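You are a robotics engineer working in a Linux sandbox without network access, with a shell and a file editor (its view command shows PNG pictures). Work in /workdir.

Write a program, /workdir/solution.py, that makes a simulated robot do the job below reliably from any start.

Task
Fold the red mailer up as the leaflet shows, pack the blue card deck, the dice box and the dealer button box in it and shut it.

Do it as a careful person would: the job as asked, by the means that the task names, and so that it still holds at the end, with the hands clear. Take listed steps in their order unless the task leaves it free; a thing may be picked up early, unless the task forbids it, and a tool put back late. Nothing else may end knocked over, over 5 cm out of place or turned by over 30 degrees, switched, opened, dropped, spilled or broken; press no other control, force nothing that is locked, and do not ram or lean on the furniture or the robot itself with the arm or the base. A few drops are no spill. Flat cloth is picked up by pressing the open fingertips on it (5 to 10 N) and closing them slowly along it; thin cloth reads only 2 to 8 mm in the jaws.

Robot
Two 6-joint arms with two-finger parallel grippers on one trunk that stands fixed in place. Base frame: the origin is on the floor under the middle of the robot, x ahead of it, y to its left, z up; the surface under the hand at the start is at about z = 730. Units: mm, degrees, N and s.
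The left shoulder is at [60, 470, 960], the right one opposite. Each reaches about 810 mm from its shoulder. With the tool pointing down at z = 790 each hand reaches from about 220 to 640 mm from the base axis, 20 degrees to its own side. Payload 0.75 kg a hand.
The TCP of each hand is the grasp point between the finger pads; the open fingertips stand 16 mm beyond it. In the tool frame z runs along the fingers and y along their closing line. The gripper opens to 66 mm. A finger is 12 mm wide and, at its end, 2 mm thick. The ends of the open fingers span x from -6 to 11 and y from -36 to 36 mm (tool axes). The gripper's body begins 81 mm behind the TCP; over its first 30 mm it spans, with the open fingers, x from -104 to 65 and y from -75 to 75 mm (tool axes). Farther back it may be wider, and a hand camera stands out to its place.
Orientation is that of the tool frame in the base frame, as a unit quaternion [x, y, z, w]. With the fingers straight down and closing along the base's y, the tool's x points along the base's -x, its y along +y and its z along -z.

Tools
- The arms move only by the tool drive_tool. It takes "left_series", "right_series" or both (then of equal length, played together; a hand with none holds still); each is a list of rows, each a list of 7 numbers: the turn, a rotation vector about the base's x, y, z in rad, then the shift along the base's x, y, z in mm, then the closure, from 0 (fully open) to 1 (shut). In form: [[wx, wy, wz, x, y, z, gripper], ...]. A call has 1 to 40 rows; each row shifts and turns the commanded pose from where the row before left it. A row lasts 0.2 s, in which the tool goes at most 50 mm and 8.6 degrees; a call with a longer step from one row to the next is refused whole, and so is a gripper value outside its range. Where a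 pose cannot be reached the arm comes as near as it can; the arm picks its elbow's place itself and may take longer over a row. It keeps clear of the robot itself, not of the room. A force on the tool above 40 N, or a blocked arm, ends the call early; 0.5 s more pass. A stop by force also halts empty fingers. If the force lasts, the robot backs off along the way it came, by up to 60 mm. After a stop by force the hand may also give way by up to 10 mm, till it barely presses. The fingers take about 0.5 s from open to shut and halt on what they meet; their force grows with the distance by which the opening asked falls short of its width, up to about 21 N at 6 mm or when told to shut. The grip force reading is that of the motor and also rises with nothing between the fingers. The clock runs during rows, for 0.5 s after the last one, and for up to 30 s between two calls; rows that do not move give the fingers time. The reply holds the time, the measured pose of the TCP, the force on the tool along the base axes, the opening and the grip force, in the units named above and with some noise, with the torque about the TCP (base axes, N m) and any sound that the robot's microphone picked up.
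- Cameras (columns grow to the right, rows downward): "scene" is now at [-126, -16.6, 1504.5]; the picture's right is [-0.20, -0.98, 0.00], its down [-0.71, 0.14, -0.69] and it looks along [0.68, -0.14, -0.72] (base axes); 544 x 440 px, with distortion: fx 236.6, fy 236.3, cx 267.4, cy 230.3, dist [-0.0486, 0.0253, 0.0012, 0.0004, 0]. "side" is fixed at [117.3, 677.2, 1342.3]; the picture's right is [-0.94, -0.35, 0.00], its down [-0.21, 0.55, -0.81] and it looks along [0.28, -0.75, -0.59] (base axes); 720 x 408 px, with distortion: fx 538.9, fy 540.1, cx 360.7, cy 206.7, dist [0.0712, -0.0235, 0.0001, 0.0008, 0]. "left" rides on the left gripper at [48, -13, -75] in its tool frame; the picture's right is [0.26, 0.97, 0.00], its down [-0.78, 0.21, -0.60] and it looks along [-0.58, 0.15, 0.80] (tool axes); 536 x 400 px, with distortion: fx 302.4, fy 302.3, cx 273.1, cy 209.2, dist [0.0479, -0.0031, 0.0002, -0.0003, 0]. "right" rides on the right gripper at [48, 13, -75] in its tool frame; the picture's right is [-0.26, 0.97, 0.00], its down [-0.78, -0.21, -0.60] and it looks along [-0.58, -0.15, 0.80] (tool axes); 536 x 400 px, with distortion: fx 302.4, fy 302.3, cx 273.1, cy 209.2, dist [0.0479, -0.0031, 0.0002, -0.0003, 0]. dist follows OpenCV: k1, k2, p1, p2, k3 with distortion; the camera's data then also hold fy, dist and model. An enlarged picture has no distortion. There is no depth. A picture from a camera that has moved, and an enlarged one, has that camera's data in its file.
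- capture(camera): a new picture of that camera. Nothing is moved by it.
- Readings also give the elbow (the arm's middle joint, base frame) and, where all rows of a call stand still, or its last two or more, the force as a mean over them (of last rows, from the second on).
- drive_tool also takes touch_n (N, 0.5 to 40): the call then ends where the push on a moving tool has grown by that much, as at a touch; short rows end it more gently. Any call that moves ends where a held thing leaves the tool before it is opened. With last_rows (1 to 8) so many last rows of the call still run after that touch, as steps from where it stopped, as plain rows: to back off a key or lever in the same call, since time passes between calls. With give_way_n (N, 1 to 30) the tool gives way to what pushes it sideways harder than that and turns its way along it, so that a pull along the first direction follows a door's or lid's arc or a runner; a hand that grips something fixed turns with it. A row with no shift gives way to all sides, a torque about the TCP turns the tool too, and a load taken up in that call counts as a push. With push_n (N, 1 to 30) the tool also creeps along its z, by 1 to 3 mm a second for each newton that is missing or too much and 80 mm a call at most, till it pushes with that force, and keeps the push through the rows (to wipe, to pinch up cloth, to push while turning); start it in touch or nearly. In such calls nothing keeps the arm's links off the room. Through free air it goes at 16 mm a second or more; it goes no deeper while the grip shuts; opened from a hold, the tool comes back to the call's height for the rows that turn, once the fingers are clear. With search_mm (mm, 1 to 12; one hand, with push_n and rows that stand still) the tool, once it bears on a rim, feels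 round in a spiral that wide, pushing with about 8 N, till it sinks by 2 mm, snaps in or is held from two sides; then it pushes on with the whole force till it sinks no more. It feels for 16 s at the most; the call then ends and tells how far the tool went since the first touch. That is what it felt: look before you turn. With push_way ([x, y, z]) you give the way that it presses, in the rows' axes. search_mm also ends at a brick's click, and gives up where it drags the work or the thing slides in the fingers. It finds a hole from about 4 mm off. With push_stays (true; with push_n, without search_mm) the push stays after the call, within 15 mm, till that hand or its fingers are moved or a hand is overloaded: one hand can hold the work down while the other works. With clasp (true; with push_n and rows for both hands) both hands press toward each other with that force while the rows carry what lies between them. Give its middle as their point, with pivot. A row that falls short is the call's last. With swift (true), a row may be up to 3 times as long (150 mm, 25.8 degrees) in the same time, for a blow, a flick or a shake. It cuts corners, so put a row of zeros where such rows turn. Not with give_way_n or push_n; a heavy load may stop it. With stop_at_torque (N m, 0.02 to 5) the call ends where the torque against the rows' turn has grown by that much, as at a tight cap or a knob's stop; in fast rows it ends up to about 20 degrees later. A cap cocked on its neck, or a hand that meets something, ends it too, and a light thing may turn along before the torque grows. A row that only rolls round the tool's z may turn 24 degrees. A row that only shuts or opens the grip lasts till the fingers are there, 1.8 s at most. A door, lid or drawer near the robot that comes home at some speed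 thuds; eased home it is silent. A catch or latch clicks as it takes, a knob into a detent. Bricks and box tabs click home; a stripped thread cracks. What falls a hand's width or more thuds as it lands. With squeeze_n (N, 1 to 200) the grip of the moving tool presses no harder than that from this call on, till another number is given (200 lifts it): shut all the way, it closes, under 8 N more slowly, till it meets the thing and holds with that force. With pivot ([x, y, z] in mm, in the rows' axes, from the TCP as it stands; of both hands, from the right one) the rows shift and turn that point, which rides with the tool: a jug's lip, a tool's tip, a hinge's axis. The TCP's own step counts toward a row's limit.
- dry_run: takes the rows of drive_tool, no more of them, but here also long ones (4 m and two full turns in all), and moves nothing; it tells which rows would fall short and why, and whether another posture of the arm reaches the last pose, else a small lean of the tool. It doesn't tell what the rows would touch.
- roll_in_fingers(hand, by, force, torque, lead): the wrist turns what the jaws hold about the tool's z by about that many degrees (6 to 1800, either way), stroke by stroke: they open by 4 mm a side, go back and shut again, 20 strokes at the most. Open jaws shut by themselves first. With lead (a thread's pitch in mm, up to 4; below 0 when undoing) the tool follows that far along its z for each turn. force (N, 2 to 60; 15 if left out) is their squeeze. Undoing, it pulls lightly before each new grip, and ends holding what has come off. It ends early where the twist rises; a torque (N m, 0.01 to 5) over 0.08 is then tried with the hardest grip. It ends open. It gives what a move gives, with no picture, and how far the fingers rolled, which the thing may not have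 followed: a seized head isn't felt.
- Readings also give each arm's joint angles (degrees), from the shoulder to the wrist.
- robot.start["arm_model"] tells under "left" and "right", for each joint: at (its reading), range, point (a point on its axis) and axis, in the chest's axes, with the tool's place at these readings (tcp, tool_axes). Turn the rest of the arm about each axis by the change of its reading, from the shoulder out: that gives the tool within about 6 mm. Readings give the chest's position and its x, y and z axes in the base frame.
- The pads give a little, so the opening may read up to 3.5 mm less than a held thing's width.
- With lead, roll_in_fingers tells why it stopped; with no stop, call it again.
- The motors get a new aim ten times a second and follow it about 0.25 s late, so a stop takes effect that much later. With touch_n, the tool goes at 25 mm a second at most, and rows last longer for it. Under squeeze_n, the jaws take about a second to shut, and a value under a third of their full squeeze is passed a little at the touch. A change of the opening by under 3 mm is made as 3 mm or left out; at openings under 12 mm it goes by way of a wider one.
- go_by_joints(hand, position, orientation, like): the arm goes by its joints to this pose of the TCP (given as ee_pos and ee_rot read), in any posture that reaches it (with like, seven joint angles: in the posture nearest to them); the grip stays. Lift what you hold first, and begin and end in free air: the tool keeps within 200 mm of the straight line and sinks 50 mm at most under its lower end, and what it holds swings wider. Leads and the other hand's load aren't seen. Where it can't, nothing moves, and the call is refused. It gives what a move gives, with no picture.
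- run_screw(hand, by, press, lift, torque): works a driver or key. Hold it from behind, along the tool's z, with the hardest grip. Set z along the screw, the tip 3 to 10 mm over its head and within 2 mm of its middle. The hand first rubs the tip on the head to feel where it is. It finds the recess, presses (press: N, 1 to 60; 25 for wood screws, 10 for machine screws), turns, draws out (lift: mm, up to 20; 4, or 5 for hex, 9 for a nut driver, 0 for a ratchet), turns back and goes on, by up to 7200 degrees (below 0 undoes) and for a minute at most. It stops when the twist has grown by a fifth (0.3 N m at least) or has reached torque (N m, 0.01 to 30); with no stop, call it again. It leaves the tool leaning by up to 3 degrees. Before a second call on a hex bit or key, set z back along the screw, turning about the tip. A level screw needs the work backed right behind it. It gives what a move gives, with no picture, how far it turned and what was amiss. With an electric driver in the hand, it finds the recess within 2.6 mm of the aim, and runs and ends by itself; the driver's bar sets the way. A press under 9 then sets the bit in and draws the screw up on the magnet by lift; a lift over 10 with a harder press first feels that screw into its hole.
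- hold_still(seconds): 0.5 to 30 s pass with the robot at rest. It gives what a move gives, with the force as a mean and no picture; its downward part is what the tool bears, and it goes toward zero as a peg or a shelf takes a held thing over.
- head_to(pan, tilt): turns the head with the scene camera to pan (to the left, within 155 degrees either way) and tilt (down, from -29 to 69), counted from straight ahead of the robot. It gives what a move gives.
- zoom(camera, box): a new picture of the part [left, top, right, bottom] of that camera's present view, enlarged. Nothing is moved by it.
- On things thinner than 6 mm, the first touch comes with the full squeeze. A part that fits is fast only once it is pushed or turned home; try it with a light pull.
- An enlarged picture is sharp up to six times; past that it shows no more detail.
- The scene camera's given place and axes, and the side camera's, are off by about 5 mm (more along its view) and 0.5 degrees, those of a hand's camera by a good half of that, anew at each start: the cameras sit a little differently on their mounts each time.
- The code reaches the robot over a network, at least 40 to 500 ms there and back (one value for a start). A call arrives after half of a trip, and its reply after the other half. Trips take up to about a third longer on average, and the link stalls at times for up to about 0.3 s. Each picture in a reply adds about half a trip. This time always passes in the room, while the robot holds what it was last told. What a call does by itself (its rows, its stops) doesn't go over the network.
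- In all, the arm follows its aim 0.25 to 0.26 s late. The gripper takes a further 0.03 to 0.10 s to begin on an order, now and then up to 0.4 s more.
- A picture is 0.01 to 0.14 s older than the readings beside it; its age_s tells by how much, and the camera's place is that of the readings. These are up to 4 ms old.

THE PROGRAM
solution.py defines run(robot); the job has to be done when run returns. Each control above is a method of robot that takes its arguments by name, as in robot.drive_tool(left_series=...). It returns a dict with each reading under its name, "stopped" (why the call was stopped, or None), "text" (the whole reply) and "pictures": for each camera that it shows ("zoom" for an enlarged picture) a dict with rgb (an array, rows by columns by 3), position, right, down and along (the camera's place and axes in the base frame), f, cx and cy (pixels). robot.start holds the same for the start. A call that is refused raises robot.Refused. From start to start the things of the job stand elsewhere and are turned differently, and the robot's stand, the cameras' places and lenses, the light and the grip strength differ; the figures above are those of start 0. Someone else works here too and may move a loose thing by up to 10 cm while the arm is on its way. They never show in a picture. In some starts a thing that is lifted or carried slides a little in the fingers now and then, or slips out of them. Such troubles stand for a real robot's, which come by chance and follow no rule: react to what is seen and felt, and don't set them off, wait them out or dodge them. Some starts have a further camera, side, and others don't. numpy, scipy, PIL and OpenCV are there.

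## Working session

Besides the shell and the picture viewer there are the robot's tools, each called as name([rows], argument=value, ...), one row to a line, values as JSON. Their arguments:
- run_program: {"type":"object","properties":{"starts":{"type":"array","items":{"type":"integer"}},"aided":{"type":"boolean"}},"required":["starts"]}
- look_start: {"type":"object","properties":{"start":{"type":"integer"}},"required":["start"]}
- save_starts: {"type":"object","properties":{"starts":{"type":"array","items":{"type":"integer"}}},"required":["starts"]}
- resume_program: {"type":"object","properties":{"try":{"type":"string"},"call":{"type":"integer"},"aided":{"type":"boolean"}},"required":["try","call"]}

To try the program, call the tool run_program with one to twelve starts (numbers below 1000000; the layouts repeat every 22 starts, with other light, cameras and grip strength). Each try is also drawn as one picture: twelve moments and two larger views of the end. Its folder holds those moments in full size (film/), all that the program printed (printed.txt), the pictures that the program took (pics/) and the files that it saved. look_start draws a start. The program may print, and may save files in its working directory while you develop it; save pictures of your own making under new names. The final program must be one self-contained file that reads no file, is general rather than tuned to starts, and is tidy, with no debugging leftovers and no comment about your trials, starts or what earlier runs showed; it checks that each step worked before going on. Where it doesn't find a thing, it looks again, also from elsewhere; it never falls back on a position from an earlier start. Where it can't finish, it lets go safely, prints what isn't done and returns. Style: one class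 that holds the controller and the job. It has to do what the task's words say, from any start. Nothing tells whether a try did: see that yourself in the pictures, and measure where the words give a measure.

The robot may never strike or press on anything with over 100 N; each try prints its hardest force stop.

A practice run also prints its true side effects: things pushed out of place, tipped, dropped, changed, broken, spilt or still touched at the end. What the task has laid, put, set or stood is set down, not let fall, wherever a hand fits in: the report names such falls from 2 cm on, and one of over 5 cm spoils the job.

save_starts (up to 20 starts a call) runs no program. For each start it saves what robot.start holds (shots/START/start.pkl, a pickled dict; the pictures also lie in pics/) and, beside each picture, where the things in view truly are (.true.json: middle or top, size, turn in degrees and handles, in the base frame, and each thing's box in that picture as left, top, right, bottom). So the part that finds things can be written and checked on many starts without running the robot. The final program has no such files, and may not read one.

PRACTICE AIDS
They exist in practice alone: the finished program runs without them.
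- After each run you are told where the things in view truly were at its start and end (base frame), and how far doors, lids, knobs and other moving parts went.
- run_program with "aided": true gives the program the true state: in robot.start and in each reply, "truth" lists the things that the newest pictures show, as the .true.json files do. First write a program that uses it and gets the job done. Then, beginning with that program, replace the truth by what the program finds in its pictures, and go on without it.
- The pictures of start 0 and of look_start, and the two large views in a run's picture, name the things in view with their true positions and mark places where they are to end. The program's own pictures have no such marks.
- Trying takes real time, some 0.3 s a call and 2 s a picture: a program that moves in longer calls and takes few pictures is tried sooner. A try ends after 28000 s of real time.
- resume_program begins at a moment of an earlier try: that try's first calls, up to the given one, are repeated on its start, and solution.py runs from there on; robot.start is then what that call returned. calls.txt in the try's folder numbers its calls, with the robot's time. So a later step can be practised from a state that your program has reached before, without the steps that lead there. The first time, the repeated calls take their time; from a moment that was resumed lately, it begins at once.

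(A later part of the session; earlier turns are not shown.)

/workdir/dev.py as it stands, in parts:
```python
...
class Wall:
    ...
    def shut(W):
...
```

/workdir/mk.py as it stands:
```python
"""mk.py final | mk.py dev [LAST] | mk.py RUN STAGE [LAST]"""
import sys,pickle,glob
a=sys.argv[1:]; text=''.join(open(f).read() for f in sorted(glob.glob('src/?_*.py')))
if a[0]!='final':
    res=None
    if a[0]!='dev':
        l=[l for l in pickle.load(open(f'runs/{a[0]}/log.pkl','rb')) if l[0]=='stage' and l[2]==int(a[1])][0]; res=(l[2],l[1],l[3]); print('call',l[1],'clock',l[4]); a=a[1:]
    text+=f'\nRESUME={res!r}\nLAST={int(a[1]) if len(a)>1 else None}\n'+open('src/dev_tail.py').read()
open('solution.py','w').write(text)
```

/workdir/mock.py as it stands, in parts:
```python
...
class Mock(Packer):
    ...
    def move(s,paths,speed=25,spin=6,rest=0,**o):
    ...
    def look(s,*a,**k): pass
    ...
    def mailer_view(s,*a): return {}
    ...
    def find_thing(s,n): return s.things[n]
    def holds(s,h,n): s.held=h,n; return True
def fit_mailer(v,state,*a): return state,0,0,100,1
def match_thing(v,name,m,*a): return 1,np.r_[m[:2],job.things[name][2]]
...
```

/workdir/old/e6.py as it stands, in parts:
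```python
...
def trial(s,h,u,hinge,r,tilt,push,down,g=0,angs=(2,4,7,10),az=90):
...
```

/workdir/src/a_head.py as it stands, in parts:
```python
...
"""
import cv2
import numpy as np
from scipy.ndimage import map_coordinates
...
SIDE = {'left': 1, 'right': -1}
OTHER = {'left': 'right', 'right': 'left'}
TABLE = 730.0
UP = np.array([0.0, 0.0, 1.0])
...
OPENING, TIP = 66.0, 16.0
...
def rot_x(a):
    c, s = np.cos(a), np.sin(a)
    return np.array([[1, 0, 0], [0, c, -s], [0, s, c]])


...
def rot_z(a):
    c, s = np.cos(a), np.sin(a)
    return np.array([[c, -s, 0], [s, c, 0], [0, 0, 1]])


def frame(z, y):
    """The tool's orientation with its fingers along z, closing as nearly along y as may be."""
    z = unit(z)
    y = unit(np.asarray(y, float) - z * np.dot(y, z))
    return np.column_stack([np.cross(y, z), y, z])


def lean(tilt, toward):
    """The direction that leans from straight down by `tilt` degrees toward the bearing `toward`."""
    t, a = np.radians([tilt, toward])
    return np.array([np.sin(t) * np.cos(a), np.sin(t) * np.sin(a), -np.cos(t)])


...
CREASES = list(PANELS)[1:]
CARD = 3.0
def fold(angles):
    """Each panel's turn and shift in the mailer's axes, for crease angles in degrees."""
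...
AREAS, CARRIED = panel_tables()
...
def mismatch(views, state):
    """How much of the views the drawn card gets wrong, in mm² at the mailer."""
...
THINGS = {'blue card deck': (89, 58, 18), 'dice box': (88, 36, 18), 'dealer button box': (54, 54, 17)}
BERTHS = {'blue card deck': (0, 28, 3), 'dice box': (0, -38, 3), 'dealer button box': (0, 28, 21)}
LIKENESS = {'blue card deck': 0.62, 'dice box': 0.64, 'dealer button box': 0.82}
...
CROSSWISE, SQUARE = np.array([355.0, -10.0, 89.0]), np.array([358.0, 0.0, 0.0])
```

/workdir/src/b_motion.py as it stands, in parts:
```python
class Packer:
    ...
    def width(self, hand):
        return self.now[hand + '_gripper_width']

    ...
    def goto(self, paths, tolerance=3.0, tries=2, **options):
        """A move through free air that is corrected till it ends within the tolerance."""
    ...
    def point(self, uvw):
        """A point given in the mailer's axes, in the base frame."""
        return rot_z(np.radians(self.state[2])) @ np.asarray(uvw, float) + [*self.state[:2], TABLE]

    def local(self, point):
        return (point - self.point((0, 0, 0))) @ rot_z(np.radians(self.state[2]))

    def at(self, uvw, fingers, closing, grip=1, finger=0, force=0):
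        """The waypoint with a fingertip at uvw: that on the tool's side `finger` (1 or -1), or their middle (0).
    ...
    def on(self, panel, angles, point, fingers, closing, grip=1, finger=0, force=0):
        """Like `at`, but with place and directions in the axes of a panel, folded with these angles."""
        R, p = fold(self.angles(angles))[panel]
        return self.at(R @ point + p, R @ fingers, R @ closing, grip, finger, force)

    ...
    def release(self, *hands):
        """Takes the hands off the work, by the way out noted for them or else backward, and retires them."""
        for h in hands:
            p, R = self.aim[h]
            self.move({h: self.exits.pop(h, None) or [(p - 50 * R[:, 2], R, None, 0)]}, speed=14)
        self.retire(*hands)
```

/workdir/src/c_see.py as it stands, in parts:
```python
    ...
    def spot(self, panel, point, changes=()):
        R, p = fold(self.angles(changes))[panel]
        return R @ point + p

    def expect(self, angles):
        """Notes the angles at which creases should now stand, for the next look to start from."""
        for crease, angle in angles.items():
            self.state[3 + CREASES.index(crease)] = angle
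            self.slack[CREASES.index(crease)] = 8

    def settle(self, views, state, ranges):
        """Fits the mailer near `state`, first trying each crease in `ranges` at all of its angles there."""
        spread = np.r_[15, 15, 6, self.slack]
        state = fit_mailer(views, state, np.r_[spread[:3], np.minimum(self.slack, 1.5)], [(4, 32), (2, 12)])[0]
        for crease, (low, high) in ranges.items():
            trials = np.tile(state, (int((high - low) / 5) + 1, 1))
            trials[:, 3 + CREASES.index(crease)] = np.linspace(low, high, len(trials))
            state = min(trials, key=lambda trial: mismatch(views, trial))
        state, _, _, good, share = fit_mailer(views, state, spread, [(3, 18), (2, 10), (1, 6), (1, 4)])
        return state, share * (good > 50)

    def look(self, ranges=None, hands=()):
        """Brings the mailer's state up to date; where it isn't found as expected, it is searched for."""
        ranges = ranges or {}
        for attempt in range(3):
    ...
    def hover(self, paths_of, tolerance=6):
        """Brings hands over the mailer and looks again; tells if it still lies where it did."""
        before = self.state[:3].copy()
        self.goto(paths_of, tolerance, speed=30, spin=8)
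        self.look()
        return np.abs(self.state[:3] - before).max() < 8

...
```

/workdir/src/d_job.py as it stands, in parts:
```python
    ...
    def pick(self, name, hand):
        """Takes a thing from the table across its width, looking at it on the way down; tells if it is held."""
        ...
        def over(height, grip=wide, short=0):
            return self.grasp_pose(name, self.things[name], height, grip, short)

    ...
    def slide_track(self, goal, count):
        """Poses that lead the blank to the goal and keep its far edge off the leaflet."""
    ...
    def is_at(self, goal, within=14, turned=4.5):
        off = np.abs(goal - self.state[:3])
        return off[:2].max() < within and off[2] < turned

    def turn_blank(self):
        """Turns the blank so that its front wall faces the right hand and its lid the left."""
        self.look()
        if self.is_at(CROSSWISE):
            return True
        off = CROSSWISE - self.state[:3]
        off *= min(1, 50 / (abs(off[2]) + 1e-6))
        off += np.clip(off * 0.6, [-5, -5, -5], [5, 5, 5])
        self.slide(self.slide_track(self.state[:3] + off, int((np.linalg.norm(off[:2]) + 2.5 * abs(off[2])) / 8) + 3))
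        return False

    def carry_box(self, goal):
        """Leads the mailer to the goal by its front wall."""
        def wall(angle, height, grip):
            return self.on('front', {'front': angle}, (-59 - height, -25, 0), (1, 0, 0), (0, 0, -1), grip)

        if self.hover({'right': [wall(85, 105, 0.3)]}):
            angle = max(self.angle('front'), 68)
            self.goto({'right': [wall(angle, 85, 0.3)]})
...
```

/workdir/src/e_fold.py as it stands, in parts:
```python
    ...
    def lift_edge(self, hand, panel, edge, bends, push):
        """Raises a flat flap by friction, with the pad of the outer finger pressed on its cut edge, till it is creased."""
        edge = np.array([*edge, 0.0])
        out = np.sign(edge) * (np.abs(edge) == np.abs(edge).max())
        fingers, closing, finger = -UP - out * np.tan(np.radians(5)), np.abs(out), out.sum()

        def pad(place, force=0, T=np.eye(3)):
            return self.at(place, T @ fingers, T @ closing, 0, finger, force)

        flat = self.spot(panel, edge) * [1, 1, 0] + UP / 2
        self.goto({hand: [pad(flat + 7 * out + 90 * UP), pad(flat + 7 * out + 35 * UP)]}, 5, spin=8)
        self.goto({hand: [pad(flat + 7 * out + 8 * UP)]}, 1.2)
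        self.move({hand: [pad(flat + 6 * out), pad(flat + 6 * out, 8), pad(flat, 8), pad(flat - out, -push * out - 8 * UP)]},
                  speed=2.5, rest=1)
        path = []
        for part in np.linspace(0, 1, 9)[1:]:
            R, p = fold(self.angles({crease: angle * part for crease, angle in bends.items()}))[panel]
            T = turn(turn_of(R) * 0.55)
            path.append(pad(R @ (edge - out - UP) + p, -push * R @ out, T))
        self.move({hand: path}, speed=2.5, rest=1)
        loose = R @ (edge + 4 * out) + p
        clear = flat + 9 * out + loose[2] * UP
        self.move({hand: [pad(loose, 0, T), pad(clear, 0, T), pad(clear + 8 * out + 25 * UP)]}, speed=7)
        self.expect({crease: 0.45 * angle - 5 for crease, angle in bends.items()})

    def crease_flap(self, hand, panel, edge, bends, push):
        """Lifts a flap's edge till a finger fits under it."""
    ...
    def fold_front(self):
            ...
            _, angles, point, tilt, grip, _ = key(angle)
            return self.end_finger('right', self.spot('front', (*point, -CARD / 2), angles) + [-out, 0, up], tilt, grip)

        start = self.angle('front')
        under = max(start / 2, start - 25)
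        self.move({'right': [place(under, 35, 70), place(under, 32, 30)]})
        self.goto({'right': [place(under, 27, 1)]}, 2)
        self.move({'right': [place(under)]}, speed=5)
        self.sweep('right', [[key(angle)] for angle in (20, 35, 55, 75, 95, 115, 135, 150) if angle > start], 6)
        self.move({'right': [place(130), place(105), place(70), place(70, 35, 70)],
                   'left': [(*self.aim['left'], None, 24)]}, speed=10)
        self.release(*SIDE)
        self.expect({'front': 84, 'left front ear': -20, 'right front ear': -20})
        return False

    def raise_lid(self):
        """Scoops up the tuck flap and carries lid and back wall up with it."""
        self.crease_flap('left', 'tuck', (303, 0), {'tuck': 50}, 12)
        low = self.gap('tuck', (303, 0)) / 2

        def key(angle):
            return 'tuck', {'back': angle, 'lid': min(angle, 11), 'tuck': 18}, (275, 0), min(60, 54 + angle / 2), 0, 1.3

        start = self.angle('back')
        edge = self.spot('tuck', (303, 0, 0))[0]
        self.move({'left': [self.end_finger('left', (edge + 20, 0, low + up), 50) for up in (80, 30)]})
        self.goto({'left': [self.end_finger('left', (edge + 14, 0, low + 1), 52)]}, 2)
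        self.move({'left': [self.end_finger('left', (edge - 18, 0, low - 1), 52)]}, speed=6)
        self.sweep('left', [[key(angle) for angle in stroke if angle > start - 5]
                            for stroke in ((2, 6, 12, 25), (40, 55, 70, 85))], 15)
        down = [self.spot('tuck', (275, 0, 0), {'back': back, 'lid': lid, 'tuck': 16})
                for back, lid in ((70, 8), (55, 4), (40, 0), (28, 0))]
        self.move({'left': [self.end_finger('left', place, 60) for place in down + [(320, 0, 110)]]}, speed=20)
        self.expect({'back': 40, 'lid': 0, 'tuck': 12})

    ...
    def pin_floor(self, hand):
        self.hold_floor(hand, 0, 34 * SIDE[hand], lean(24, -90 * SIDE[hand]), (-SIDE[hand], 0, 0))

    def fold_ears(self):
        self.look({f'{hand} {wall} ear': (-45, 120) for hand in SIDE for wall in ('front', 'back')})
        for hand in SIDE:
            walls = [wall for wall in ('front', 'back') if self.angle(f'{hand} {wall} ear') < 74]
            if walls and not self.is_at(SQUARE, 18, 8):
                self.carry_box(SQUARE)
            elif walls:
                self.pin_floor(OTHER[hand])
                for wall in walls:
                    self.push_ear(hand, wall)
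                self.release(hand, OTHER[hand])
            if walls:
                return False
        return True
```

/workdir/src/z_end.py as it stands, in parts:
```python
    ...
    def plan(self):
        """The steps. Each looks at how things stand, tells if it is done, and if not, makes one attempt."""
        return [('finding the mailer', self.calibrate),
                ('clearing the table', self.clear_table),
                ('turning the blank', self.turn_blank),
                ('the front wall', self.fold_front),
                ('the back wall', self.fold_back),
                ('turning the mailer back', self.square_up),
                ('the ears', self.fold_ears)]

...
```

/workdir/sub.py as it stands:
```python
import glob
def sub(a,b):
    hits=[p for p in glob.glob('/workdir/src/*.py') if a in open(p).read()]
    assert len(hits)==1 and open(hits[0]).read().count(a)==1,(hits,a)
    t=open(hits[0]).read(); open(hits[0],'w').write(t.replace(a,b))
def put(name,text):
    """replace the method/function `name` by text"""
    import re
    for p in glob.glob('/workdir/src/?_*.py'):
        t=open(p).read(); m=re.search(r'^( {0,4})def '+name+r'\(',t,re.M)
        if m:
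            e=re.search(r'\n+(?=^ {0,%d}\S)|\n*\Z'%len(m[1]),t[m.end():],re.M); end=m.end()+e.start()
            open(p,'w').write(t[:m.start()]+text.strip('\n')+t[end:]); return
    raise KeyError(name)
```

```bash
cd /workdir; cat > src/f_walls.py <<'E'

    # ---- Rolling the side walls in

    def side_finger(self, hand, v, w, tilt, grip=0, outer=False, force=0, back=0):
        """The waypoint for the inner or the outer fingertip at this hand's side wall; the tool leans out by `tilt`."""
        s = SIDE[hand]
        roll = rot_x(-s * np.radians(tilt))
        return self.at((-11, s * v, w), roll @ lean(back, 0), roll[:, 1], grip, s if outer else -s, force)

    def side_angles(self, hand, outer, knee):
        top = np.interp(knee, [0, 35, 70, 120, 150, 180], [0, 10, 35, 70, 95, 90])
        return {hand + ' outer': outer, hand + ' top': top, hand + ' inner': knee - top}

    def on_flap(self, hand, outer, knee, out):
        """v and w of the point under the inner wall that lies `out` from its crease."""
        s = SIDE[hand]
        _, v, w = self.spot(hand + ' inner', (0, s * (173 + out), -2.5), self.side_angles(hand, outer, knee))
        return s * v, w

    def knee(self, hand):
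        return self.angle(hand + ' top') + self.angle(hand + ' inner')

    def nudge_front(self):
        """Pushes the front wall upright, so that its ears lie low enough for the side wall to roll over them."""
        def finger(u, w):
            return self.at((u, -50, w), lean(8, 90), (0, 1, 0))

        self.move({'right': [finger(-125, 115), finger(-118, 45), finger(-90, 45)]})
        self.move({'right': [finger(-62, 45)]}, speed=6, rest=1)
        self.move({'right': [finger(-85, 55), finger(-85, 115)]})
        self.expect({'front': 85})

    def raise_side(self, hand):
        """Scoops a side flap up to the upright, which creases it to stand at about half of that."""
        s, panel = SIDE[hand], hand + ' inner'
        self.crease_flap(hand, panel, (0, s * 240), {hand + ' top': 17, panel: 31}, 12)
        _, edge, low = self.spot(panel, (0, s * 240, -CARD / 2)) * [1, s, 0.5]

        def scoop(v, w, tilt):
            return self.side_finger(hand, v, w, tilt, outer=True)

        self.move({hand: [scoop(edge + 20, low + 75, 30), scoop(edge + 19, low + 32, 50)]})
        self.goto({hand: [scoop(edge + 14, low + 1, 52)]}, 2)
        self.move({hand: [scoop(edge - 20, low, 52)]}, speed=6)
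        arc = ((5, 18), (20, 25), (40, 25), (60, 25), (80, 28), (90, 35), (70, 25), (45, 18))
        self.move({hand: [scoop(*self.on_flap(hand, *bend, 45), 58) for bend in arc]}, speed=14)
        self.move({hand: [scoop(225, 85, 60), scoop(260, 80, 62)]}, speed=20)
        self.expect(self.side_angles(hand, 45, 15))

    def hold_lid(self):
        """The left hand pinches lid and wing, stands the back wall upright and presses the mailer down."""
        def lid(back, bend, v, grip, force=0):
            return self.on('lid', {'back': back, 'lid': bend}, (182, v, 0), (0, -1, 0), (0, 0, -1), grip, force=force)

        back, bend = self.angle('back'), self.angle('lid')
        self.goto({'left': [lid(back, bend, 230, 0), lid(back, bend, 175, 0)]}, 4, spin=8)
        self.move({'left': [lid(back, bend, 72, 0)]}, speed=15)
        self.move({'left': [lid(back, bend, 72, 1)]}, rest=3)
        self.exits['left'] = [lid(91, -6, 72, 1)] + [lid(91, -6, 72, 0.3)] * 3 + [lid(91, -6, 200, 0.3)]
        self.move({'left': [lid(*np.add((back, bend), np.subtract((92, -6), (back, bend)) * t), 72, 1)
                            for t in (0.35, 0.7, 1)] + [lid(92, -6, 72, 1, 18)]}, speed=8, rest=1)
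        self.expect({'back': 90, 'lid': -8})

    def hold_right_wall(self):
        def wall(v, w, grip, force=0):
            return self.side_finger('right', v, w, 0, grip, force=force, back=16)

        if not self.hover({'right': [wall(80, 110, 0.55)]}):
            raise InterruptedError
        self.move({'right': [wall(80, 22, 0.55)]}, speed=12)
        self.exits['right'] = [wall(95, 22, 1)] + [wall(80, 22, 0.55)] * 3 + [wall(80, 100, 0.55)]
        self.move({'right': [wall(95, 22, 1)] * 4 + [wall(95, 21, 1, 16)]}, rest=1)

    def bend_knee(self, hand):
        """The inner finger rolls the inner wall down into the box while the outer finger backs the outer wall."""
        def roll(knee, out, tilt, back=16, firm=False):
            v, w = self.on_flap(hand, 90, knee, out)
            grip = max(0, 1 - (100.5 - v) / np.cos(np.radians(tilt)) / OPENING)
            force = np.array([0, -2 * SIDE[hand], -130 / (out + 5) * np.sin(np.radians(knee))]) * firm
            return self.side_finger(hand, v, w, tilt, grip, force=force, back=back)

        self.exits[hand] = [self.side_finger(hand, 80, 130, 10, 0.3, back=10)]
        self.move({hand: [self.side_finger(hand, 225, 100, 62)]}, speed=20)
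        self.move({hand: [self.side_finger(hand, *self.on_flap(hand, *key), 61)
                          for key in ((40, 15, 32), (55, 20, 29), (72, 25, 27), (90, 30, 25))]}, speed=12)
        self.move({hand: [roll(45, 27, 54, 0), roll(60, 29, 47, 1), roll(75, 32, 38, 3), roll(90, 35, 28, 7),
                          roll(105, 39, 19, 12), roll(118, 42, 11)]}, speed=4)
        self.move({hand: [roll(100, 42, 11), roll(90, 30, 11), roll(90, 18, 11)]}, speed=4)
        self.move({hand: [roll(*key, firm=True) for key in ((105, 19, 10), (120, 21, 8), (135, 24, 4), (150, 27, 0))]},
                  speed=3)

    def latch_side(self, hand):
        """Pinches the doubled wall shut, then strokes it down till its tabs click into the floor, and presses it home."""
        def inner(v, w, grip, force=0, tilt=-2):
            return self.side_finger(hand, v, w, tilt, grip, force=force, back=16)

        self.move({hand: [inner(74, 44, 0.6, tilt=0), inner(62, 30, 0.4), inner(60, 10, 0.38)]}, speed=6, rest=1)
        self.exits[hand] = [inner(78, 24, 0.55)] * 3 + [inner(78, 95, 0.55)]
        for _ in range(3):
            self.move({hand: [inner(94, 11, 1)]}, rest=4)
            if self.width(hand) < 11:
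                break
            self.move({hand: [inner(78, 10, 0.62)]}, rest=1)
        for squeeze in (12, 15, 17):
            if self.clicks:
                break
            self.move({hand: [inner(85, 12, 0.7), inner(85, 36, 0.7)]}, speed=6, rest=1, squeeze_n=200)
            self.move({hand: [inner(94, 36, 1)]}, rest=5, squeeze_n=16)
            self.move({hand: [inner(94, w, 1, 1.7 * squeeze) for w in (33, 22)]}, speed=1.5, squeeze_n=squeeze)
        self.move({hand: [inner(94, 24, 1), inner(83, 24, 0.65)]}, rest=1, squeeze_n=200)
        self.move({hand: [inner(83, 88, 0.65, tilt=0)]}, speed=12)
        self.exits[hand] = [inner(92.5, 95, 1, tilt=0)]
        self.goto({hand: [inner(92.5, 88, 1, tilt=0)]}, 1.5)
        self.move({hand: [inner(92.5, 73, 1, tilt=0), inner(92.5, 72, 1, 22, tilt=0)]}, speed=4, rest=2)
        self.expect({hand + ' outer': 90, hand + ' top': 87, hand + ' inner': 93, 'front': 90,
                     hand + ' front ear': 90, hand + ' back ear': 90})

    def roll_side(self, hand):
        """Rolls a side wall over its two ears and locks it in the floor."""
        self.look({hand + ' outer': (0, 95), hand + ' inner': (0, 110)})
        if self.clicks and self.angle(hand + ' outer') > 80 and self.knee(hand) > 165:
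            self.clicks = 0
            return True
        if not self.is_at(SQUARE, 18, 8):
            self.carry_box(SQUARE)
            return False
        self.clicks = 0
        if hand == 'right':
            self.pin_floor('left')
            self.nudge_front()
        else:
            self.hold_right_wall()
        if self.angle(hand + ' outer') < 25:
            self.raise_side(hand)
        if hand == 'right':
            self.release('left')
            self.look({'back': (45, 95)})
            self.hold_lid()
        self.look({hand + ' outer': (0, 95)})
        if self.angle(hand + ' outer') >= 25:
            self.bend_knee(hand)
            self.latch_side(hand)
        self.release(hand)
        self.release(OTHER[hand])
        return False

    # ---- Packing

    def seen_in_box(self, view, name, berth, span):
        """The thing's place in the mailer's axes, if the view shows it near this berth."""
        middle = self.point(np.add(berth, UP * THINGS[name][2]))
        angles = [self.state[2] + quarter + off for quarter in range(0, 360, 90) for off in range(-15, 16, 5)]
        score, place = match_thing(view, name, middle, span, 1.5, angles)
        return self.local([*place[:2], middle[2]]) if score > LIKENESS[name] - 0.1 else None

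    def pack(self, name):
        """Sets a thing down in the mailer, clear of where the wings and the tuck flap go."""
        self.look()
        if self.seen_in_box(self.mailer_view(), name, BERTHS[name], 30) is not None:
            return True
        if not self.is_at(SQUARE, 20, 8):
            self.carry_box(SQUARE)
            return False
        hand = 'left' if self.find_thing(name)[1] > 0 else 'right'
        s, (_, v, rest), self.slant = SIDE[hand], BERTHS[name], 18

        def carry(u, v, w, grip=1, force=0):
            return self.at((u, v, w), lean(18, 0), (0, 1, 0), grip, force=force)

        if self.pick(name, hand):
            self.move({hand: [carry(40, s * 250, 25), carry(-8, s * 195, 30)]}, speed=20)
            self.look()
            self.exits[hand] = [carry(-8, s * 195, 4)] + [carry(-8, s * 195, 4, 0)] * 3 + [carry(-8, s * 195, 60, 0)]
            if self.holds(hand, name):
                self.goto({hand: [carry(-10, s * 190, 95), carry(-4, v, 95)]}, 2, speed=20)
                grip = max(0, 1 - (THINGS[name][1] + 10) / OPENING)
                self.exits[hand] = [carry(0, v, rest + 4, grip)] * 3 + [carry(-2, v, rest + 35, grip), carry(-6, v, 105, grip),
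                                                                        carry(-20, s * 200, 130, grip)]
                self.goto({hand: [carry(0, v, rest + 25)]}, 1.5, speed=10)
                self.move({hand: [carry(0, v, rest + 4), carry(0, v, rest + 3, 1, 3)]}, speed=5, rest=1)
        self.release(hand)
        return False

    # ---- Shutting the lid

    def hold_front(self, hand):
        """Pinches the front wall and presses the mailer down."""
        s = SIDE[hand]

        def wall(w, grip, force=0, u=-59, v=0):
            return self.at((u, v, w), lean(22, -90 * s), (-s, 0, 0), grip, force=force)

        if not self.hover({hand: [wall(115, 0.55, u=-70, v=200 * s), wall(105, 0.55)]}):
            raise InterruptedError
        self.move({hand: [wall(42, 0.55)]}, speed=12)
        self.exits[hand] = [wall(42, 1)] + [wall(42, 0.55)] * 3 + [wall(100, 0.55), wall(115, 0.55, u=-70, v=200 * s)]
        self.move({hand: [wall(42, 1)] * 4 + [wall(41, 1, 20)]}, rest=1)

    def fold_tuck(self):
        """The right hand pinches the tuck flap from the side and rolls it far over."""
        start, bend = self.angle('tuck'), self.angle('lid')

        def tuck(angle, v, grip):
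            return self.on('tuck', {'lid': bend, 'tuck': angle}, (281.5, -v, 0), (0, 1, 0), (0, 0, -1), grip)

        self.goto({'right': [tuck(start, 200, 0.2), tuck(start, 110, 0.2)]}, 4, spin=8)
        self.move({'right': [tuck(start, 61, 0.2)]}, speed=15)
        self.move({'right': [tuck(start, 61, 1)]}, rest=3)
        self.exits['right'] = [tuck(62, 61, 0.5)] * 3 + [tuck(62, 200, 0.5)]
        self.move({'right': [tuck(angle, 61, 1) for angle in (*np.linspace(start, 120, 7), 120, 100, 80, 62)]}, speed=8)
        self.release('right')
        self.expect({'tuck': 61})

    def fold_wing(self, hand):
        """Pushes a wing round with one finger and pinches it flat on the lid."""
        s, bend = SIDE[hand], self.angle('lid')

        def finger(v, off, grip=0, along=55, front=True, give=0):
            return self.on('lid', {'lid': bend + give}, (127 + along, s * v, off), (0, -s, 0), (0, 0, -s), grip, -s * front)

        path = []
        for angle in (0, 20, 40, 60, 80, 100, 120, 140, 155):
            v, off, _ = rot_z(np.radians(angle)) @ (np.interp(angle, [0, 90, 155], [43, 38, 30]), -2.5, 0)
            path.append(finger(87 + v, off, along=np.interp(angle, [0, 100], [46, 55]),
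                               give=np.interp(angle, [0, 20, 60, 100, 150], [0, 7, 5, 0, -6])))
        self.goto({hand: [finger(210, -22, along=50), finger(130, -20, along=46)]}, 4, spin=8)
        self.move({hand: path}, speed=8)
        self.exits[hand] = [finger(63, 2, front=False)] * 4 + [finger(200, 2, front=False)]
        self.move({hand: [finger(63, 2, 1)]}, rest=4)
        self.release(hand)
        self.expect({hand + ' wing': 93})

    def fold_flaps(self):
        """Folds the tuck flap and both wings of the lid in."""
        self.look({'lid': (-30, 20), 'tuck': (0, 90), 'left wing': (0, 110), 'right wing': (0, 110)})
        tuck, right, left = self.angle('tuck') < 48, self.angle('right wing') < 80, self.angle('left wing') < 80
        if not (tuck or right or left):
            return True
        if not self.is_at(SQUARE, 20, 8):
            self.carry_box(SQUARE)
        elif tuck or right:
            self.hold_front('left')
            if tuck:
                self.fold_tuck()
                self.look({'lid': (-30, 20)})
            if right:
                self.fold_wing('right')
            self.release('left')
        else:
            self.hold_front('right')
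            self.fold_wing('left')
            self.release('right')
        return False

    def shut_lid(self):
        """The left hand rolls the lid down by its wing while the right bends the tuck flap in, then presses the lid shut."""
        self.look({'lid': (-30, 95)})
        if self.angle('lid') > 86:
            return True
        if not self.is_at(SQUARE, 20, 8) and self.angle('lid') < 5:
            self.carry_box(SQUARE)
            return False
        start = self.angle('lid')

        def lid(angle, grip=1, force=0, v=58, off=2):
            return self.on('lid', {'lid': angle}, (199, v, off), (-0.47, -1, 0), (0, 0, 1), grip, force=force)

        def tuck(lid_angle, angle, out=38, off=0, force=0):
            R, p = fold(self.angles({'lid': lid_angle, 'tuck': angle}))['tuck']
            return self.at(R @ (241.5 + out, 26, -2.5 - off) + p, lean(38, 0), (0, 1, 0), force=R[:, 2] * force)

        def top(angle, off=0, force=0):
            return self.at(self.spot('lid', (225, 0, -2.5 - off), {'lid': angle}), lean(8, 60), (0, 1, 0), force=force)

        if start < 5:
            self.hold_front('right')
        self.move({'left': [lid(start, 0, v=240), lid(start, 0, v=130)]}, spin=8)
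        self.move({'left': [lid(start, 0)]}, speed=8)
        self.exits['left'] = [lid(start, 0)] * 3 + [lid(start, 0, v=200)]
        self.move({'left': [lid(start)] * 5 + [lid(start + 3, force=6)]})
        self.release('right')
        self.expect({'left wing': 172})
        self.exits['left'] = [lid(50, 0.6)] * 3 + [lid(50, 0.6, v=200)]
        self.move({'left': [lid(angle, force=12) for angle in np.linspace(start + 3, 50, 6)]}, speed=7, spin=4)
        self.expect({'lid': 49})
        self.look({'tuck': (40, 100)})
        bent_in = self.angle('tuck')
        self.goto({'right': [self.at((-135, -30, 135), lean(35, 0), (0, 1, 0)), tuck(50, bent_in, off=18)]}, 2.5)
        self.move({'right': [tuck(50, angle, force=angle / 22) for angle in np.linspace(bent_in, 118, 6)]}, speed=6, rest=1)
        keys = ((56, 118), (62, 117), (67, 112))
        self.move({'left': [lid(angle, force=12) for angle, _ in keys], 'right': [tuck(*key, force=5) for key in keys]},
                  speed=3, rest=1)
        self.exits['left'] = [lid(67)] + [lid(67, 0.75, off=3)] * 3 + [lid(67, 0.75, v=170, off=0)]
        self.move({'right': [tuck(67, 112, 30, 25), tuck(67, 112, -30, 30), top(67, 25)]}, speed=10)
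        self.move({'right': [top(67, 0, 2)]}, speed=5)
        self.release('left')
        self.exits['right'] = [top(90), top(90, 60)]
        self.move({'right': [top(angle, 0, force) for angle, force in ((74, 4), (81, 5), (87, 5), (90, 8), (90, 15))]},
                  speed=4, rest=2)
        self.release('right')
        self.expect({'lid': 90, 'tuck': 90, 'left wing': 95, 'right wing': 95})
        return False
E
python - <<'E'
from sub import *
sub("                ('the ears', self.fold_ears)]","""                ('the ears', self.fold_ears),
                *((f'the {hand} wall', partial(self.roll_side, hand)) for hand in ('right', 'left')),
                *((f'packing the {name}', partial(self.pack, name)) for name in THINGS),
                ('the wings and the tuck flap', self.fold_flaps),
                ('shutting the lid', self.shut_lid)]""")
sub("import cv2\nimport numpy","from functools import partial\n\nimport cv2\nimport numpy")
sub("R, None, 0)]}, speed=14)","R, None, 0)]}, speed=14, squeeze_n=200)")
sub("for angle in (20, 35, 55, 75, 95, 115, 135, 150) if","for angle in (20, 35, 55, 75, 95, 115, 135, 150, 160) if")
sub("{'tuck': 50}, 12)","{'lid': 6, 'tuck': 45}, 14)")
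sub("{crease: 0.45 * angle - 5 for","{crease: max(0, 0.45 * angle - 5) for")
put('settle','''
    def settle(self, views, state, ranges):
        """Fits the mailer near `state`, trying each crease in `ranges` at all of its angles there."""
        expected, spread = state, np.r_[15, 15, 6, self.slack]
        state = fit_mailer(views, state, np.r_[spread[:3], np.minimum(self.slack, 1.5)], [(4, 32), (2, 12)])[0]
        for _ in range(2):
            for crease, (low, high) in ranges.items():
                k = 3 + CREASES.index(crease)
                trials = np.tile(state, (int((high - low) / 5) + 2, 1))
                trials[1:, k] = np.linspace(low, high, len(trials) - 1)
                state = min(trials, key=lambda trial: mismatch(views, trial) + 1.5 * abs(trial[k] - expected[k]))
            state, _, _, good, share = fit_mailer(views, state, spread, [(3, 18), (2, 10), (1, 6), (1, 4)])
        return state, share * (good > 50)
''')
sub("""        self.look({f'{hand} {wall} ear': (-45, 120) for hand in SIDE for wall in ('front', 'back')})""","""        self.look({'front': (55, 95), **{f'{hand} {wall} ear': (-45, 110) for hand in SIDE for wall in ('front', 'back')}})""")
put('slide','''
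    def press_ways(self, track):
        """For each hand, the way of a spot on the blank that it can follow all along the track; None if there is none."""
        inland = cv2.erode(AREAS.max(0), np.ones((41, 41), 'u1'))
        spots = np.array([(u, v, 0) for u in range(-100, 300, 20) for v in range(-210, 211, 20)
                          if inland[v + 320, u + 320] and not (abs(u) < 70 and 75 < abs(v) < 108)])
        ways = np.array([spots @ rot_z(np.radians(a)).T + [x, y, TABLE] for x, y, a in track])
        fits = [(ways[..., 0] > 243).all(0) & (np.linalg.norm(ways[..., :2] - [60, 470 * s], axis=2) < 590).all(0)
                for s in SIDE.values()]
        apart = (ways[:, :, None, 1] - ways[:, None, :, 1]).min(0)
        cost = np.linalg.norm((spots[:, None] + spots) / 2 - [60, 0, 0], axis=2) + 2 * np.abs(apart - 200)
        cost[~(fits[0][:, None] & fits[1] & (apart > 125))] = np.inf
        if cost.min() < np.inf:
            return {h: ways[:, k] for h, k in zip(SIDE, np.unravel_index(cost.argmin(), cost.shape))}

    def slide(self, ways):
        """Both hands press on the flat blank with their shut fingertips and lead it along their ways."""
        def press(hand, k, height, force=0, pull=0):
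            way, R = ways[hand], frame(lean(18, -80 * SIDE[hand]), (0, 1, 0))
            ahead = way[min(k + 1, len(way) - 1)] - way[max(k - 1, 0)]
            return way[k] + UP * height - R[:, 2] * TIP, R, 1, pull * ahead / (np.linalg.norm(ahead) + 0.5) - force * UP

        unmoved = self.hover({h: [press(h, 0, 80), press(h, 0, 15)] for h in SIDE})
        if unmoved:
            self.move({h: [press(h, 0, 4), press(h, 0, 3, 15)] for h in SIDE}, speed=5)
            self.move({h: [press(h, k, 3, 15, 5) for k in range(1, len(ways[h]))] for h in SIDE}, speed=50, rest=1)
        self.release(*SIDE)
        return unmoved
''')
put('turn_blank','''
    def turn_blank(self):
        """Turns the blank so that its front wall faces the right hand and its lid the left."""
        self.look()
        if self.is_at(CROSSWISE):
            return True
        off = CROSSWISE - self.state[:3]
        off += np.clip(off * 0.6, -5, 5)
        for farthest, most in ((250, 60), (250, 40), (120, 40), (120, 20), (120, 0), (50, 0)):
            step = np.r_[off[:2] * min(1, farthest / np.linalg.norm(off[:2])), np.clip(off[2], -most, most)]
            track = self.slide_track(self.state[:3] + step, int((np.linalg.norm(step[:2]) + 2.5 * abs(step[2])) / 8) + 3)
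            ways = self.press_ways(track)
            if ways:
                if self.slide(ways):
                    self.state[:3] += (track[-1] - self.state[:3]) * 0.85
                return False
        raise RuntimeError('the blank lies out of reach')
''')
E
cat >> mock.py <<'E'
E
python - <<'E'
t=open('/workdir/mock.py').read()
t=t.replace("    def holds(s,h,n)","    def seen_in_box(s,v,n,*a): return 1 if np.abs(s.local([*s.things[n][:2],730])[:2]).max()<60 else None\n    def latch_side(s,h): super().latch_side(h); s.clicks=2\n    def holds(s,h,n)")
open('/workdir/mock.py','w').write(t)
E
for s in 3 6 7 10 14; do python mock.py $s 2 3; done; python mock.py 0 7 14
```

```text
== 2 turning the blank [ 261. -151.  -18.] t 108
  slide:895 l[59,49,74,10,41,52] r[32,14,148,69,14,-36] r:q5=14
  slide:897 l[59,50,73,10,40,52] r[32,17,148,81,13,-48] r:q5=13
  slide:898 l[54,29,120,28,17,28] r[41,48,79,17,41,28] r:q5=14 l:q5=17
  release:600 l[53,19,123,21,23,34] l:q5=18
  slide:895 l[36,46,80,18,43,24] r[57,28,116,21,20,38] r:q5=20
  slide:897 l[36,47,80,19,41,23] r[57,30,116,23,18,35] r:q5=18
  slide:898 l[40,26,126,40,18,3] r[45,41,94,20,32,29] r:q5=18 l:q5=18
  release:600 l[39,16,129,30,24,12] l:q5=19
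== end [355. -11.  91.] t 163
== 2 turning the blank [ 277. -158.   30.] t 107
  slide:895 l[54,50,72,12,43,46] r[39,18,140,54,15,-13] r:q5=15
  slide:897 l[54,51,72,12,41,45] r[39,21,139,62,13,-22] r:q5=13
  slide:898 l[49,27,125,36,16,15] r[45,48,77,16,40,34] r:q5=14 l:q5=16
  release:600 l[47,17,128,26,22,24] l:q5=17
== end [358.  -8.  92.] t 145
== 2 turning the blank [352.  54. -40.] t 132
  slide:898 l[55,29,120,27,17,30] r[42,44,86,19,37,27] l:q5=17
  release:600 l[54,19,123,20,23,36] l:q5=18
  slide:895 l[36,44,84,19,41,22] r[59,29,116,19,20,42] r:q5=20
  slide:897 l[36,45,84,20,39,21] r[59,31,115,21,18,40] r:q5=18
  slide:898 l[40,27,123,37,20,6] r[43,41,93,20,33,27] r:q5=18 l:q5=20
== end [356.  -9.  89.] t 186
== 2 turning the blank [ 291. -114.   -7.] t 108
  slide:895 l[55,43,86,13,35,45] r[35,16,143,60,15,-23] r:q5=15
  slide:897 l[55,44,86,14,34,44] r[35,19,143,70,13,-33] r:q5=13
  slide:898 l[55,30,117,25,18,32] r[37,49,76,18,43,25] r:q5=14 l:q5=18
  release:600 l[54,21,120,20,24,37] l:q5=19
  slide:898 l[48,27,123,34,17,16] r[47,47,81,16,38,35] l:q5=17
  release:600 l[47,18,126,25,23,24] l:q5=18
== end [357.  -7.  86.] t 147
== 2 turning the blank [ 264. -138.   15.] t 130
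  slide:895 l[52,50,71,12,43,44] r[45,19,138,50,13,-3] r:q5=13
  slide:897 l[52,52,71,12,42,43] r[45,21,138,59,12,-12] r:q5=12
  slide:898 l[44,27,124,37,18,9] r[46,48,79,16,40,34] r:q5=12 l:q5=18
  release:600 l[42,17,127,28,24,17] l:q5=19
  slide:897 l[33,47,79,20,42,19] r[62,31,114,18,18,46] r:q5=18
  slide:898 l[31,34,108,29,29,6] r[55,32,112,22,21,34] r:q5=18
== end [358.  -8.  90.] t 168
== 7 the right wall [358.   0.   0.] t 428
  hold_floor:961 l[49,42,93,32,30,114] l:rail-left back ear=5
  release:600 l[49,29,91,23,43,125] l:rail-left back ear=5
  bend_knee:1238 r[32,33,123,107,51,-63] r:cam-right inner=5 r:rail-right inner=2
  bend_knee:1240 r[57,30,103,-16,30,71] r:rail-right inner=-1 r:d405-right wing=2
== 8 the left wall [358.   0.   0.] t 565
  lift_edge:986 l[51,39,90,-14,69,58] l:d405-left wing=-1
  lift_edge:989 l[37,18,113,6,46,34] l:d405-left wing=-1
  bend_knee:1238 l[32,33,123,107,51,-63] l:cam-left inner=5 l:rail-left inner=2
  bend_knee:1240 l[57,30,103,-16,30,71] l:rail-left inner=-1 l:d405-left wing=2
== 9 packing the blue card deck [358.   0.   0.] t 670
  pack:1333 l[62,44,80,-21,49,76] l:d405-lid=3
  pack:1334 l[62,47,80,-22,47,77] l:d405-lid=0
  release:600 l[52,9,119,-21,43,66] l:d405-lid=0
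== 10 packing the dice box [358.   0.   0.] t 699
  pack:1333 r[62,43,83,-22,47,76] r:d405-lid=3
  pack:1334 r[62,45,83,-23,45,77] r:d405-lid=0
  release:600 r[52,9,119,-21,43,66] r:d405-lid=0
== 11 packing the dealer button box [358.   0.   0.] t 728
  pack:1325 r[51,24,120,-31,28,78] r:q5=18
  pack:1333 r[65,52,61,-19,61,73] r:d405-lid=6
  pack:1334 r[65,54,61,-19,58,74] r:d405-lid=3
  release:600 r[52,9,119,-21,43,66] r:d405-lid=3
== 12 the wings and the tuck flap [358.   0.   0.] t 759
== 13 shutting the lid [358.   0.   0.] t 867
  shut_lid:1445 l[47,39,129,159,69,-65] r[77,44,77,-45,58,101] hands=16
== end [358.   0.   0.] t 935
```

```bash
cd /workdir; python - <<'E'
from sub import *
sub("""            way, R = ways[hand], frame(lean(18, -80 * SIDE[hand]), (0, 1, 0))
""","""            way, s = ways[hand], SIDE[hand]
            R = frame(lean(np.interp(np.linalg.norm(way[k, :2] - [60, 470 * s]), [420, 590], [8, 18]), -85 * s), (0, 1, 0))
""")
sub("(apart > 125)","(apart > 145)")
sub("        fingers, closing, finger = -UP - out * np.tan(np.radians(5)), np.abs(out), out.sum()\n","        fingers, closing = -UP - out * np.tan(np.radians(5)), np.abs(out) * [1, -1, 0]\n")
sub("T @ closing, 0, finger, force)","T @ closing, 0, out @ closing, force)")
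sub("BERTHS[name], 18\n","BERTHS[name], 21\n")
sub("return self.at((u, v, w), lean(18, 0), (0, 1, 0), grip, force=force)","return self.at((u, v, w), lean(self.slant, 0), (0, 1, 0), grip, force=force)")
t=open('src/f_walls.py').read().replace("91, -6,","91, -9,").replace("92, -6","92, -9").replace("'lid': -8})","'lid': -10})"); open('src/f_walls.py','w').write(t)
E
for s in 3 14; do python mock.py $s 2 3; done; python mock.py 0 7 12; python mk.py dev
```

```text
== 2 turning the blank [ 261. -151.  -18.] t 108
  slide:896 l[58,50,72,11,43,51] r[38,14,143,19,18,20] r:q5=18
  slide:898 l[58,51,72,12,42,51] r[38,17,143,22,16,17] r:q5=16
  slide:899 l[56,31,112,8,30,50] r[41,49,76,16,45,31] r:q5=16
== end [355. -11.  91.] t 163
== 2 turning the blank [ 264. -138.   15.] t 130
== end [358.  -8.  90.] t 168
== 7 the right wall [358.   0.   0.] t 428
  hold_floor:962 l[49,42,93,32,30,114] l:rail-left back ear=5
  release:600 l[49,29,91,23,43,125] l:rail-left back ear=5
  bend_knee:1239 r[32,33,123,107,51,-63] r:cam-right inner=5 r:rail-right inner=2
  bend_knee:1241 r[57,30,103,-16,30,71] r:rail-right inner=-1 r:d405-right wing=3
== 8 the left wall [358.   0.   0.] t 574
  bend_knee:1239 l[32,33,123,107,51,-63] l:cam-left inner=5 l:rail-left inner=2
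  bend_knee:1241 l[57,30,103,-16,30,71] l:rail-left inner=-1 l:d405-left wing=3
== 9 packing the blue card deck [358.   0.   0.] t 686
  pick:833 l[10,35,106,-11,18,20] l:q5=18
  pick:836 l[10,35,106,-11,18,20] l:q5=18
  pick:837 l[10,33,106,-10,20,19] l:q5=19
  pack:1326 l[52,24,121,-39,27,86] l:q5=18
== 10 packing the dice box [358.   0.   0.] t 715
  pick:833 r[9,35,107,-11,18,19] r:q5=18
  pick:836 r[9,35,107,-11,18,19] r:q5=18
  pick:837 r[9,33,107,-10,20,18] r:q5=19
  pack:1326 r[52,24,121,-39,27,86] r:q5=17
== 11 packing the dealer button box [358.   0.   0.] t 744
  pick:824 r[-5,26,114,6,19,-10] r:q5=19
  pick:831 r[-5,31,108,5,20,-9] r:q5=19
  pick:833 r[-5,35,107,6,17,-10] r:q5=17
  pick:836 r[-5,35,107,6,17,-10] r:q5=17
  pick:837 r[-5,32,108,5,19,-10] r:q5=18
  pack:1326 r[52,24,121,-39,27,86] r:q5=14
== end [358.   0.   0.] t 774
```

run_program(starts=[3,7], aided=true)

```text
start 3: the program ran to its end; ended at 1148 s after 501 calls; force stops 1, the hardest at 40 N; side effects: none; picture: runs/052_start3/film.png
truly, at the start (base frame, mm): red mailer middle [261.0, -151.0, 731.0], turned -108.0 degrees; blue card deck middle [435.0, 97.0, 739.0], turned 102.0 degrees; red mailer inside top [265.0, -153.0, 733.0], turned -108.0 degrees; dice box middle [556.0, -379.0, 739.0], turned 164.0 degrees; dealer button box middle [379.0, -431.0, 738.0], turned 155.0 degrees; red mailer left outer wall middle [302.0, -26.0, 731.0], turned to -0.0 degrees (shut 90.0, open 0.0); red mailer left wall top middle [314.0, 10.0, 731.0], turned to 0.0 degrees (shut 90.0, open 0.0); red mailer left front ear middle [212.0, -8.0, 731.0], turned to -0.0 degrees (shut 90.0, open 0.0); red mailer left inner wall middle [325.0, 45.0, 731.0], turned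 to 0.0 degrees (shut 90.0, open 0.0); red mailer left back ear middle [386.0, -65.0, 731.0], turned to 0.0 degrees (shut 90.0, open 0.0); red mailer front wall middle [173.0, -123.0, 731.0], turned to 0.0 degrees (shut 90.0, open 0.0); red mailer back wall middle [349.0, -180.0, 731.0], turned to -0.0 degrees (shut 90.0, open 0.0); red mailer left lid wing middle [471.0, -102.0, 731.0], turned to 0.0 degrees (shut 90.0, open 0.0); red mailer lid middle [436.0, -209.0, 731.0], turned to -0.0 degrees (shut 90.0, open 0.0); red mailer right outer wall middle [220.0, -277.0, 731.0], turned to -0.0 degrees (shut 90.0, open 0.0); red mailer right lid wing middle [401.0, -316.0, 731.0], turned to 0.0 degrees (shut 90.0, open 0.0)
truly, at the end (base frame, mm): red mailer middle [371.0, 9.0, 731.0], turned -84.0 degrees; blue card deck middle [369.0, 36.0, 742.0], turned 96.0 degrees; red mailer inside top [375.0, 9.0, 733.0], turned -84.0 degrees; dice box middle [374.0, -29.0, 742.0], turned -175.0 degrees; dealer button box middle [371.0, 39.0, 759.0], turned -176.0 degrees; red mailer left wall top middle [361.0, 104.0, 799.0], turned to 93.2 degrees (shut 90.0, open 0.0); red mailer left lid wing middle [359.0, 89.0, 815.0], turned to 103.3 degrees (shut 90.0, open 0.0); red mailer left outer wall middle [361.0, 107.0, 766.0], turned to 89.6 degrees (shut 90.0, open 0.0); red mailer right wall top middle [380.0, -86.0, 800.0], turned to 83.5 degrees (shut 90.0, open 0.0); red mailer left front ear middle [329.0, 100.0, 764.0], turned to 89.5 degrees (shut 90.0, open 0.0); red mailer left inner wall middle [362.0, 100.0, 766.0], turned to 86.2 degrees (shut 90.0, open 0.0); red mailer left back ear middle [393.0, 107.0, 764.0], turned to 89.5 degrees (shut 90.0, open 0.0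); red mailer right outer wall middle [381.0, -89.0, 766.0], turned to 89.6 degrees (shut 90.0, open 0.0); red mailer right inner wall middle [380.0, -82.0, 767.0], turned to 95.8 degrees (shut 90.0, open 0.0); red mailer right back ear middle [412.0, -83.0, 764.0], turned to 89.5 degrees (shut 90.0, open 0.0); red mailer tuck flap middle [307.0, 2.0, 864.0], turned to 44.7 degrees (shut 90.0, open 0.0)
truly, parts that move: red mailer left outer wall turns from 90 (shut) to 0 (open) degrees: -0 at the start, -0.1 to 90.4 on the way, 89.6 at the end; red mailer left wall top turns from 90 (shut) to 0 (open) degrees: 0 at the start, 0 to 99.7 on the way, 93.2 at the end; red mailer left front ear turns from 90 (shut) to 0 (open) degrees: -0 at the start, -51.8 to 165 on the way, 89.5 at the end; red mailer left inner wall turns from 90 (shut) to 0 (open) degrees: 0 at the start, -0.1 to 110.8 on the way, 86.2 at the end; red mailer left back ear turns from 90 (shut) to 0 (open) degrees: 0 at the start, -21.7 to 158 on the way, 89.5 at the end; red mailer front wall turns from 90 (shut) to 0 (open) degrees: 0 at the start, 0 to 154.3 on the way, 91 at the end; red mailer back wall turns from 90 (shut) to 0 (open) degrees: -0 at the start, -0.1 to 145.2 on the way, 91.1 at the end; red mailer left lid wing turns from 90 (shut) to 0 (open) degrees: 0 at the start, 0 to 172 on the way, 103.3 at the end

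start 7: the program ran to its end; ended at 2226 s after 872 calls; force stops 9, the hardest at 42 N; side effects: none; picture: runs/052_start7/film.png
truly, at the start (base frame, mm): red mailer middle [352.0, 54.0, 731.0], turned -130.0 degrees; blue card deck middle [563.0, 269.0, 739.0], turned 141.0 degrees; red mailer inside top [355.0, 51.0, 733.0], turned -130.0 degrees; dice box middle [571.0, -299.0, 739.0], turned -64.0 degrees; dealer button box middle [320.0, -342.0, 738.0], turned 137.0 degrees; red mailer right lid wing middle [423.0, -150.0, 731.0], turned to 0.0 degrees (shut 90.0, open 0.0); red mailer right back ear middle [345.0, -98.0, 731.0], turned to 0.0 degrees (shut 90.0, open 0.0); red mailer front wall middle [280.0, 113.0, 731.0], turned to 0.0 degrees (shut 90.0, open 0.0); red mailer right front ear middle [204.0, 19.0, 731.0], turned to -0.0 degrees (shut 90.0, open 0.0); red mailer right outer wall middle [268.0, -48.0, 731.0], turned to -0.0 degrees (shut 90.0, open 0.0); red mailer right inner wall middle [220.0, -106.0, 731.0], turned to 0.0 degrees (shut 90.0, open 0.0); red mailer right wall top middle [244.0, -77.0, 731.0], turned to 0.0 degrees (shut 90.0, open 0.0); red mailer back wall middle [424.0, -6.0, 731.0], turned to -0.0 degrees (shut 90.0, open 0.0); red mailer left front ear middle [359.0, 206.0, 731.0], turned to -0.0 degrees (shut 90.0, open 0.0); red mailer left outer wall middle [436.0, 156.0, 731.0], turned to -0.0 degrees (shut 90.0, open 0.0); red mailer lid middle [494.0, -64.0, 731.0], turned to -0.0 degrees (shut 90.0, open 0.0)
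truly, at the end (base frame, mm): red mailer middle [360.0, 15.0, 731.0], turned -86.0 degrees; blue card deck middle [543.0, 397.0, 739.0], turned 90.0 degrees; red mailer inside top [364.0, 15.0, 733.0], turned -86.0 degrees; dice box middle [536.0, -349.0, 739.0], turned -1.0 degrees; dealer button box middle [534.0, -469.0, 738.0], turned 180.0 degrees; red mailer left inner wall middle [345.0, 221.0, 732.0], turned to -0.0 degrees (shut 90.0, open 0.0); red mailer left wall top middle [348.0, 185.0, 732.0], turned to -0.1 degrees (shut 90.0, open 0.0); red mailer left lid wing middle [459.0, 135.0, 847.0], turned to 0.4 degrees (shut 90.0, open 0.0); red mailer right wall top middle [370.0, -124.0, 788.0], turned to 44.7 degrees (shut 90.0, open 0.0); red mailer left outer wall middle [351.0, 147.0, 732.0], turned to 0.1 degrees (shut 90.0, open 0.0); red mailer left front ear middle [315.0, 110.0, 768.0], turned to 83.7 degrees (shut 90.0, open 0.0); red mailer right inner wall middle [368.0, -92.0, 801.0], turned to 66.9 degrees (shut 90.0, open 0.0); red mailer left back ear middle [398.0, 118.0, 771.0], turned to 80.2 degrees (shut 90.0, open 0.0); red mailer right outer wall middle [369.0, -104.0, 758.0], turned to 51.7 degrees (shut 90.0, open 0.0); red mailer right front ear middle [330.0, -85.0, 768.0], turned to 84.1 degrees (shut 90.0, open 0.0); red mailer right lid wing middle [475.0, -89.0, 847.0], turned to 0.4 degrees (shut 90.0, open 0.0)
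truly, parts that move: red mailer right lid wing turns from 90 (shut) to 0 (open) degrees: 0 at the start, 0 to 0.8 on the way, 0.4 at the end; red mailer right back ear turns from 90 (shut) to 0 (open) degrees: 0 at the start, -18 to 158.6 on the way, 82 at the end; red mailer front wall turns from 90 (shut) to 0 (open) degrees: 0 at the start, 0 to 152.4 on the way, 81.5 at the end; red mailer right front ear turns from 90 (shut) to 0 (open) degrees: -0 at the start, -44.6 to 162.2 on the way, 84.1 at the end; red mailer right outer wall turns from 90 (shut) to 0 (open) degrees: -0 at the start, -0 to 90.6 on the way, 51.7 at the end; red mailer right inner wall turns from 90 (shut) to 0 (open) degrees: 0 at the start, -0.2 to 112.5 on the way, 66.9 at the end; red mailer right wall top turns from 90 (shut) to 0 (open) degrees: 0 at the start, -1.5 to 78.7 on the way, 44.7 at the end; red mailer back wall turns from 90 (shut) to 0 (open) degrees: -0 at the start, -0.1 to 144 on the way, 70.8 at the end
FAILED 7 RuntimeError: no attempt worked
```

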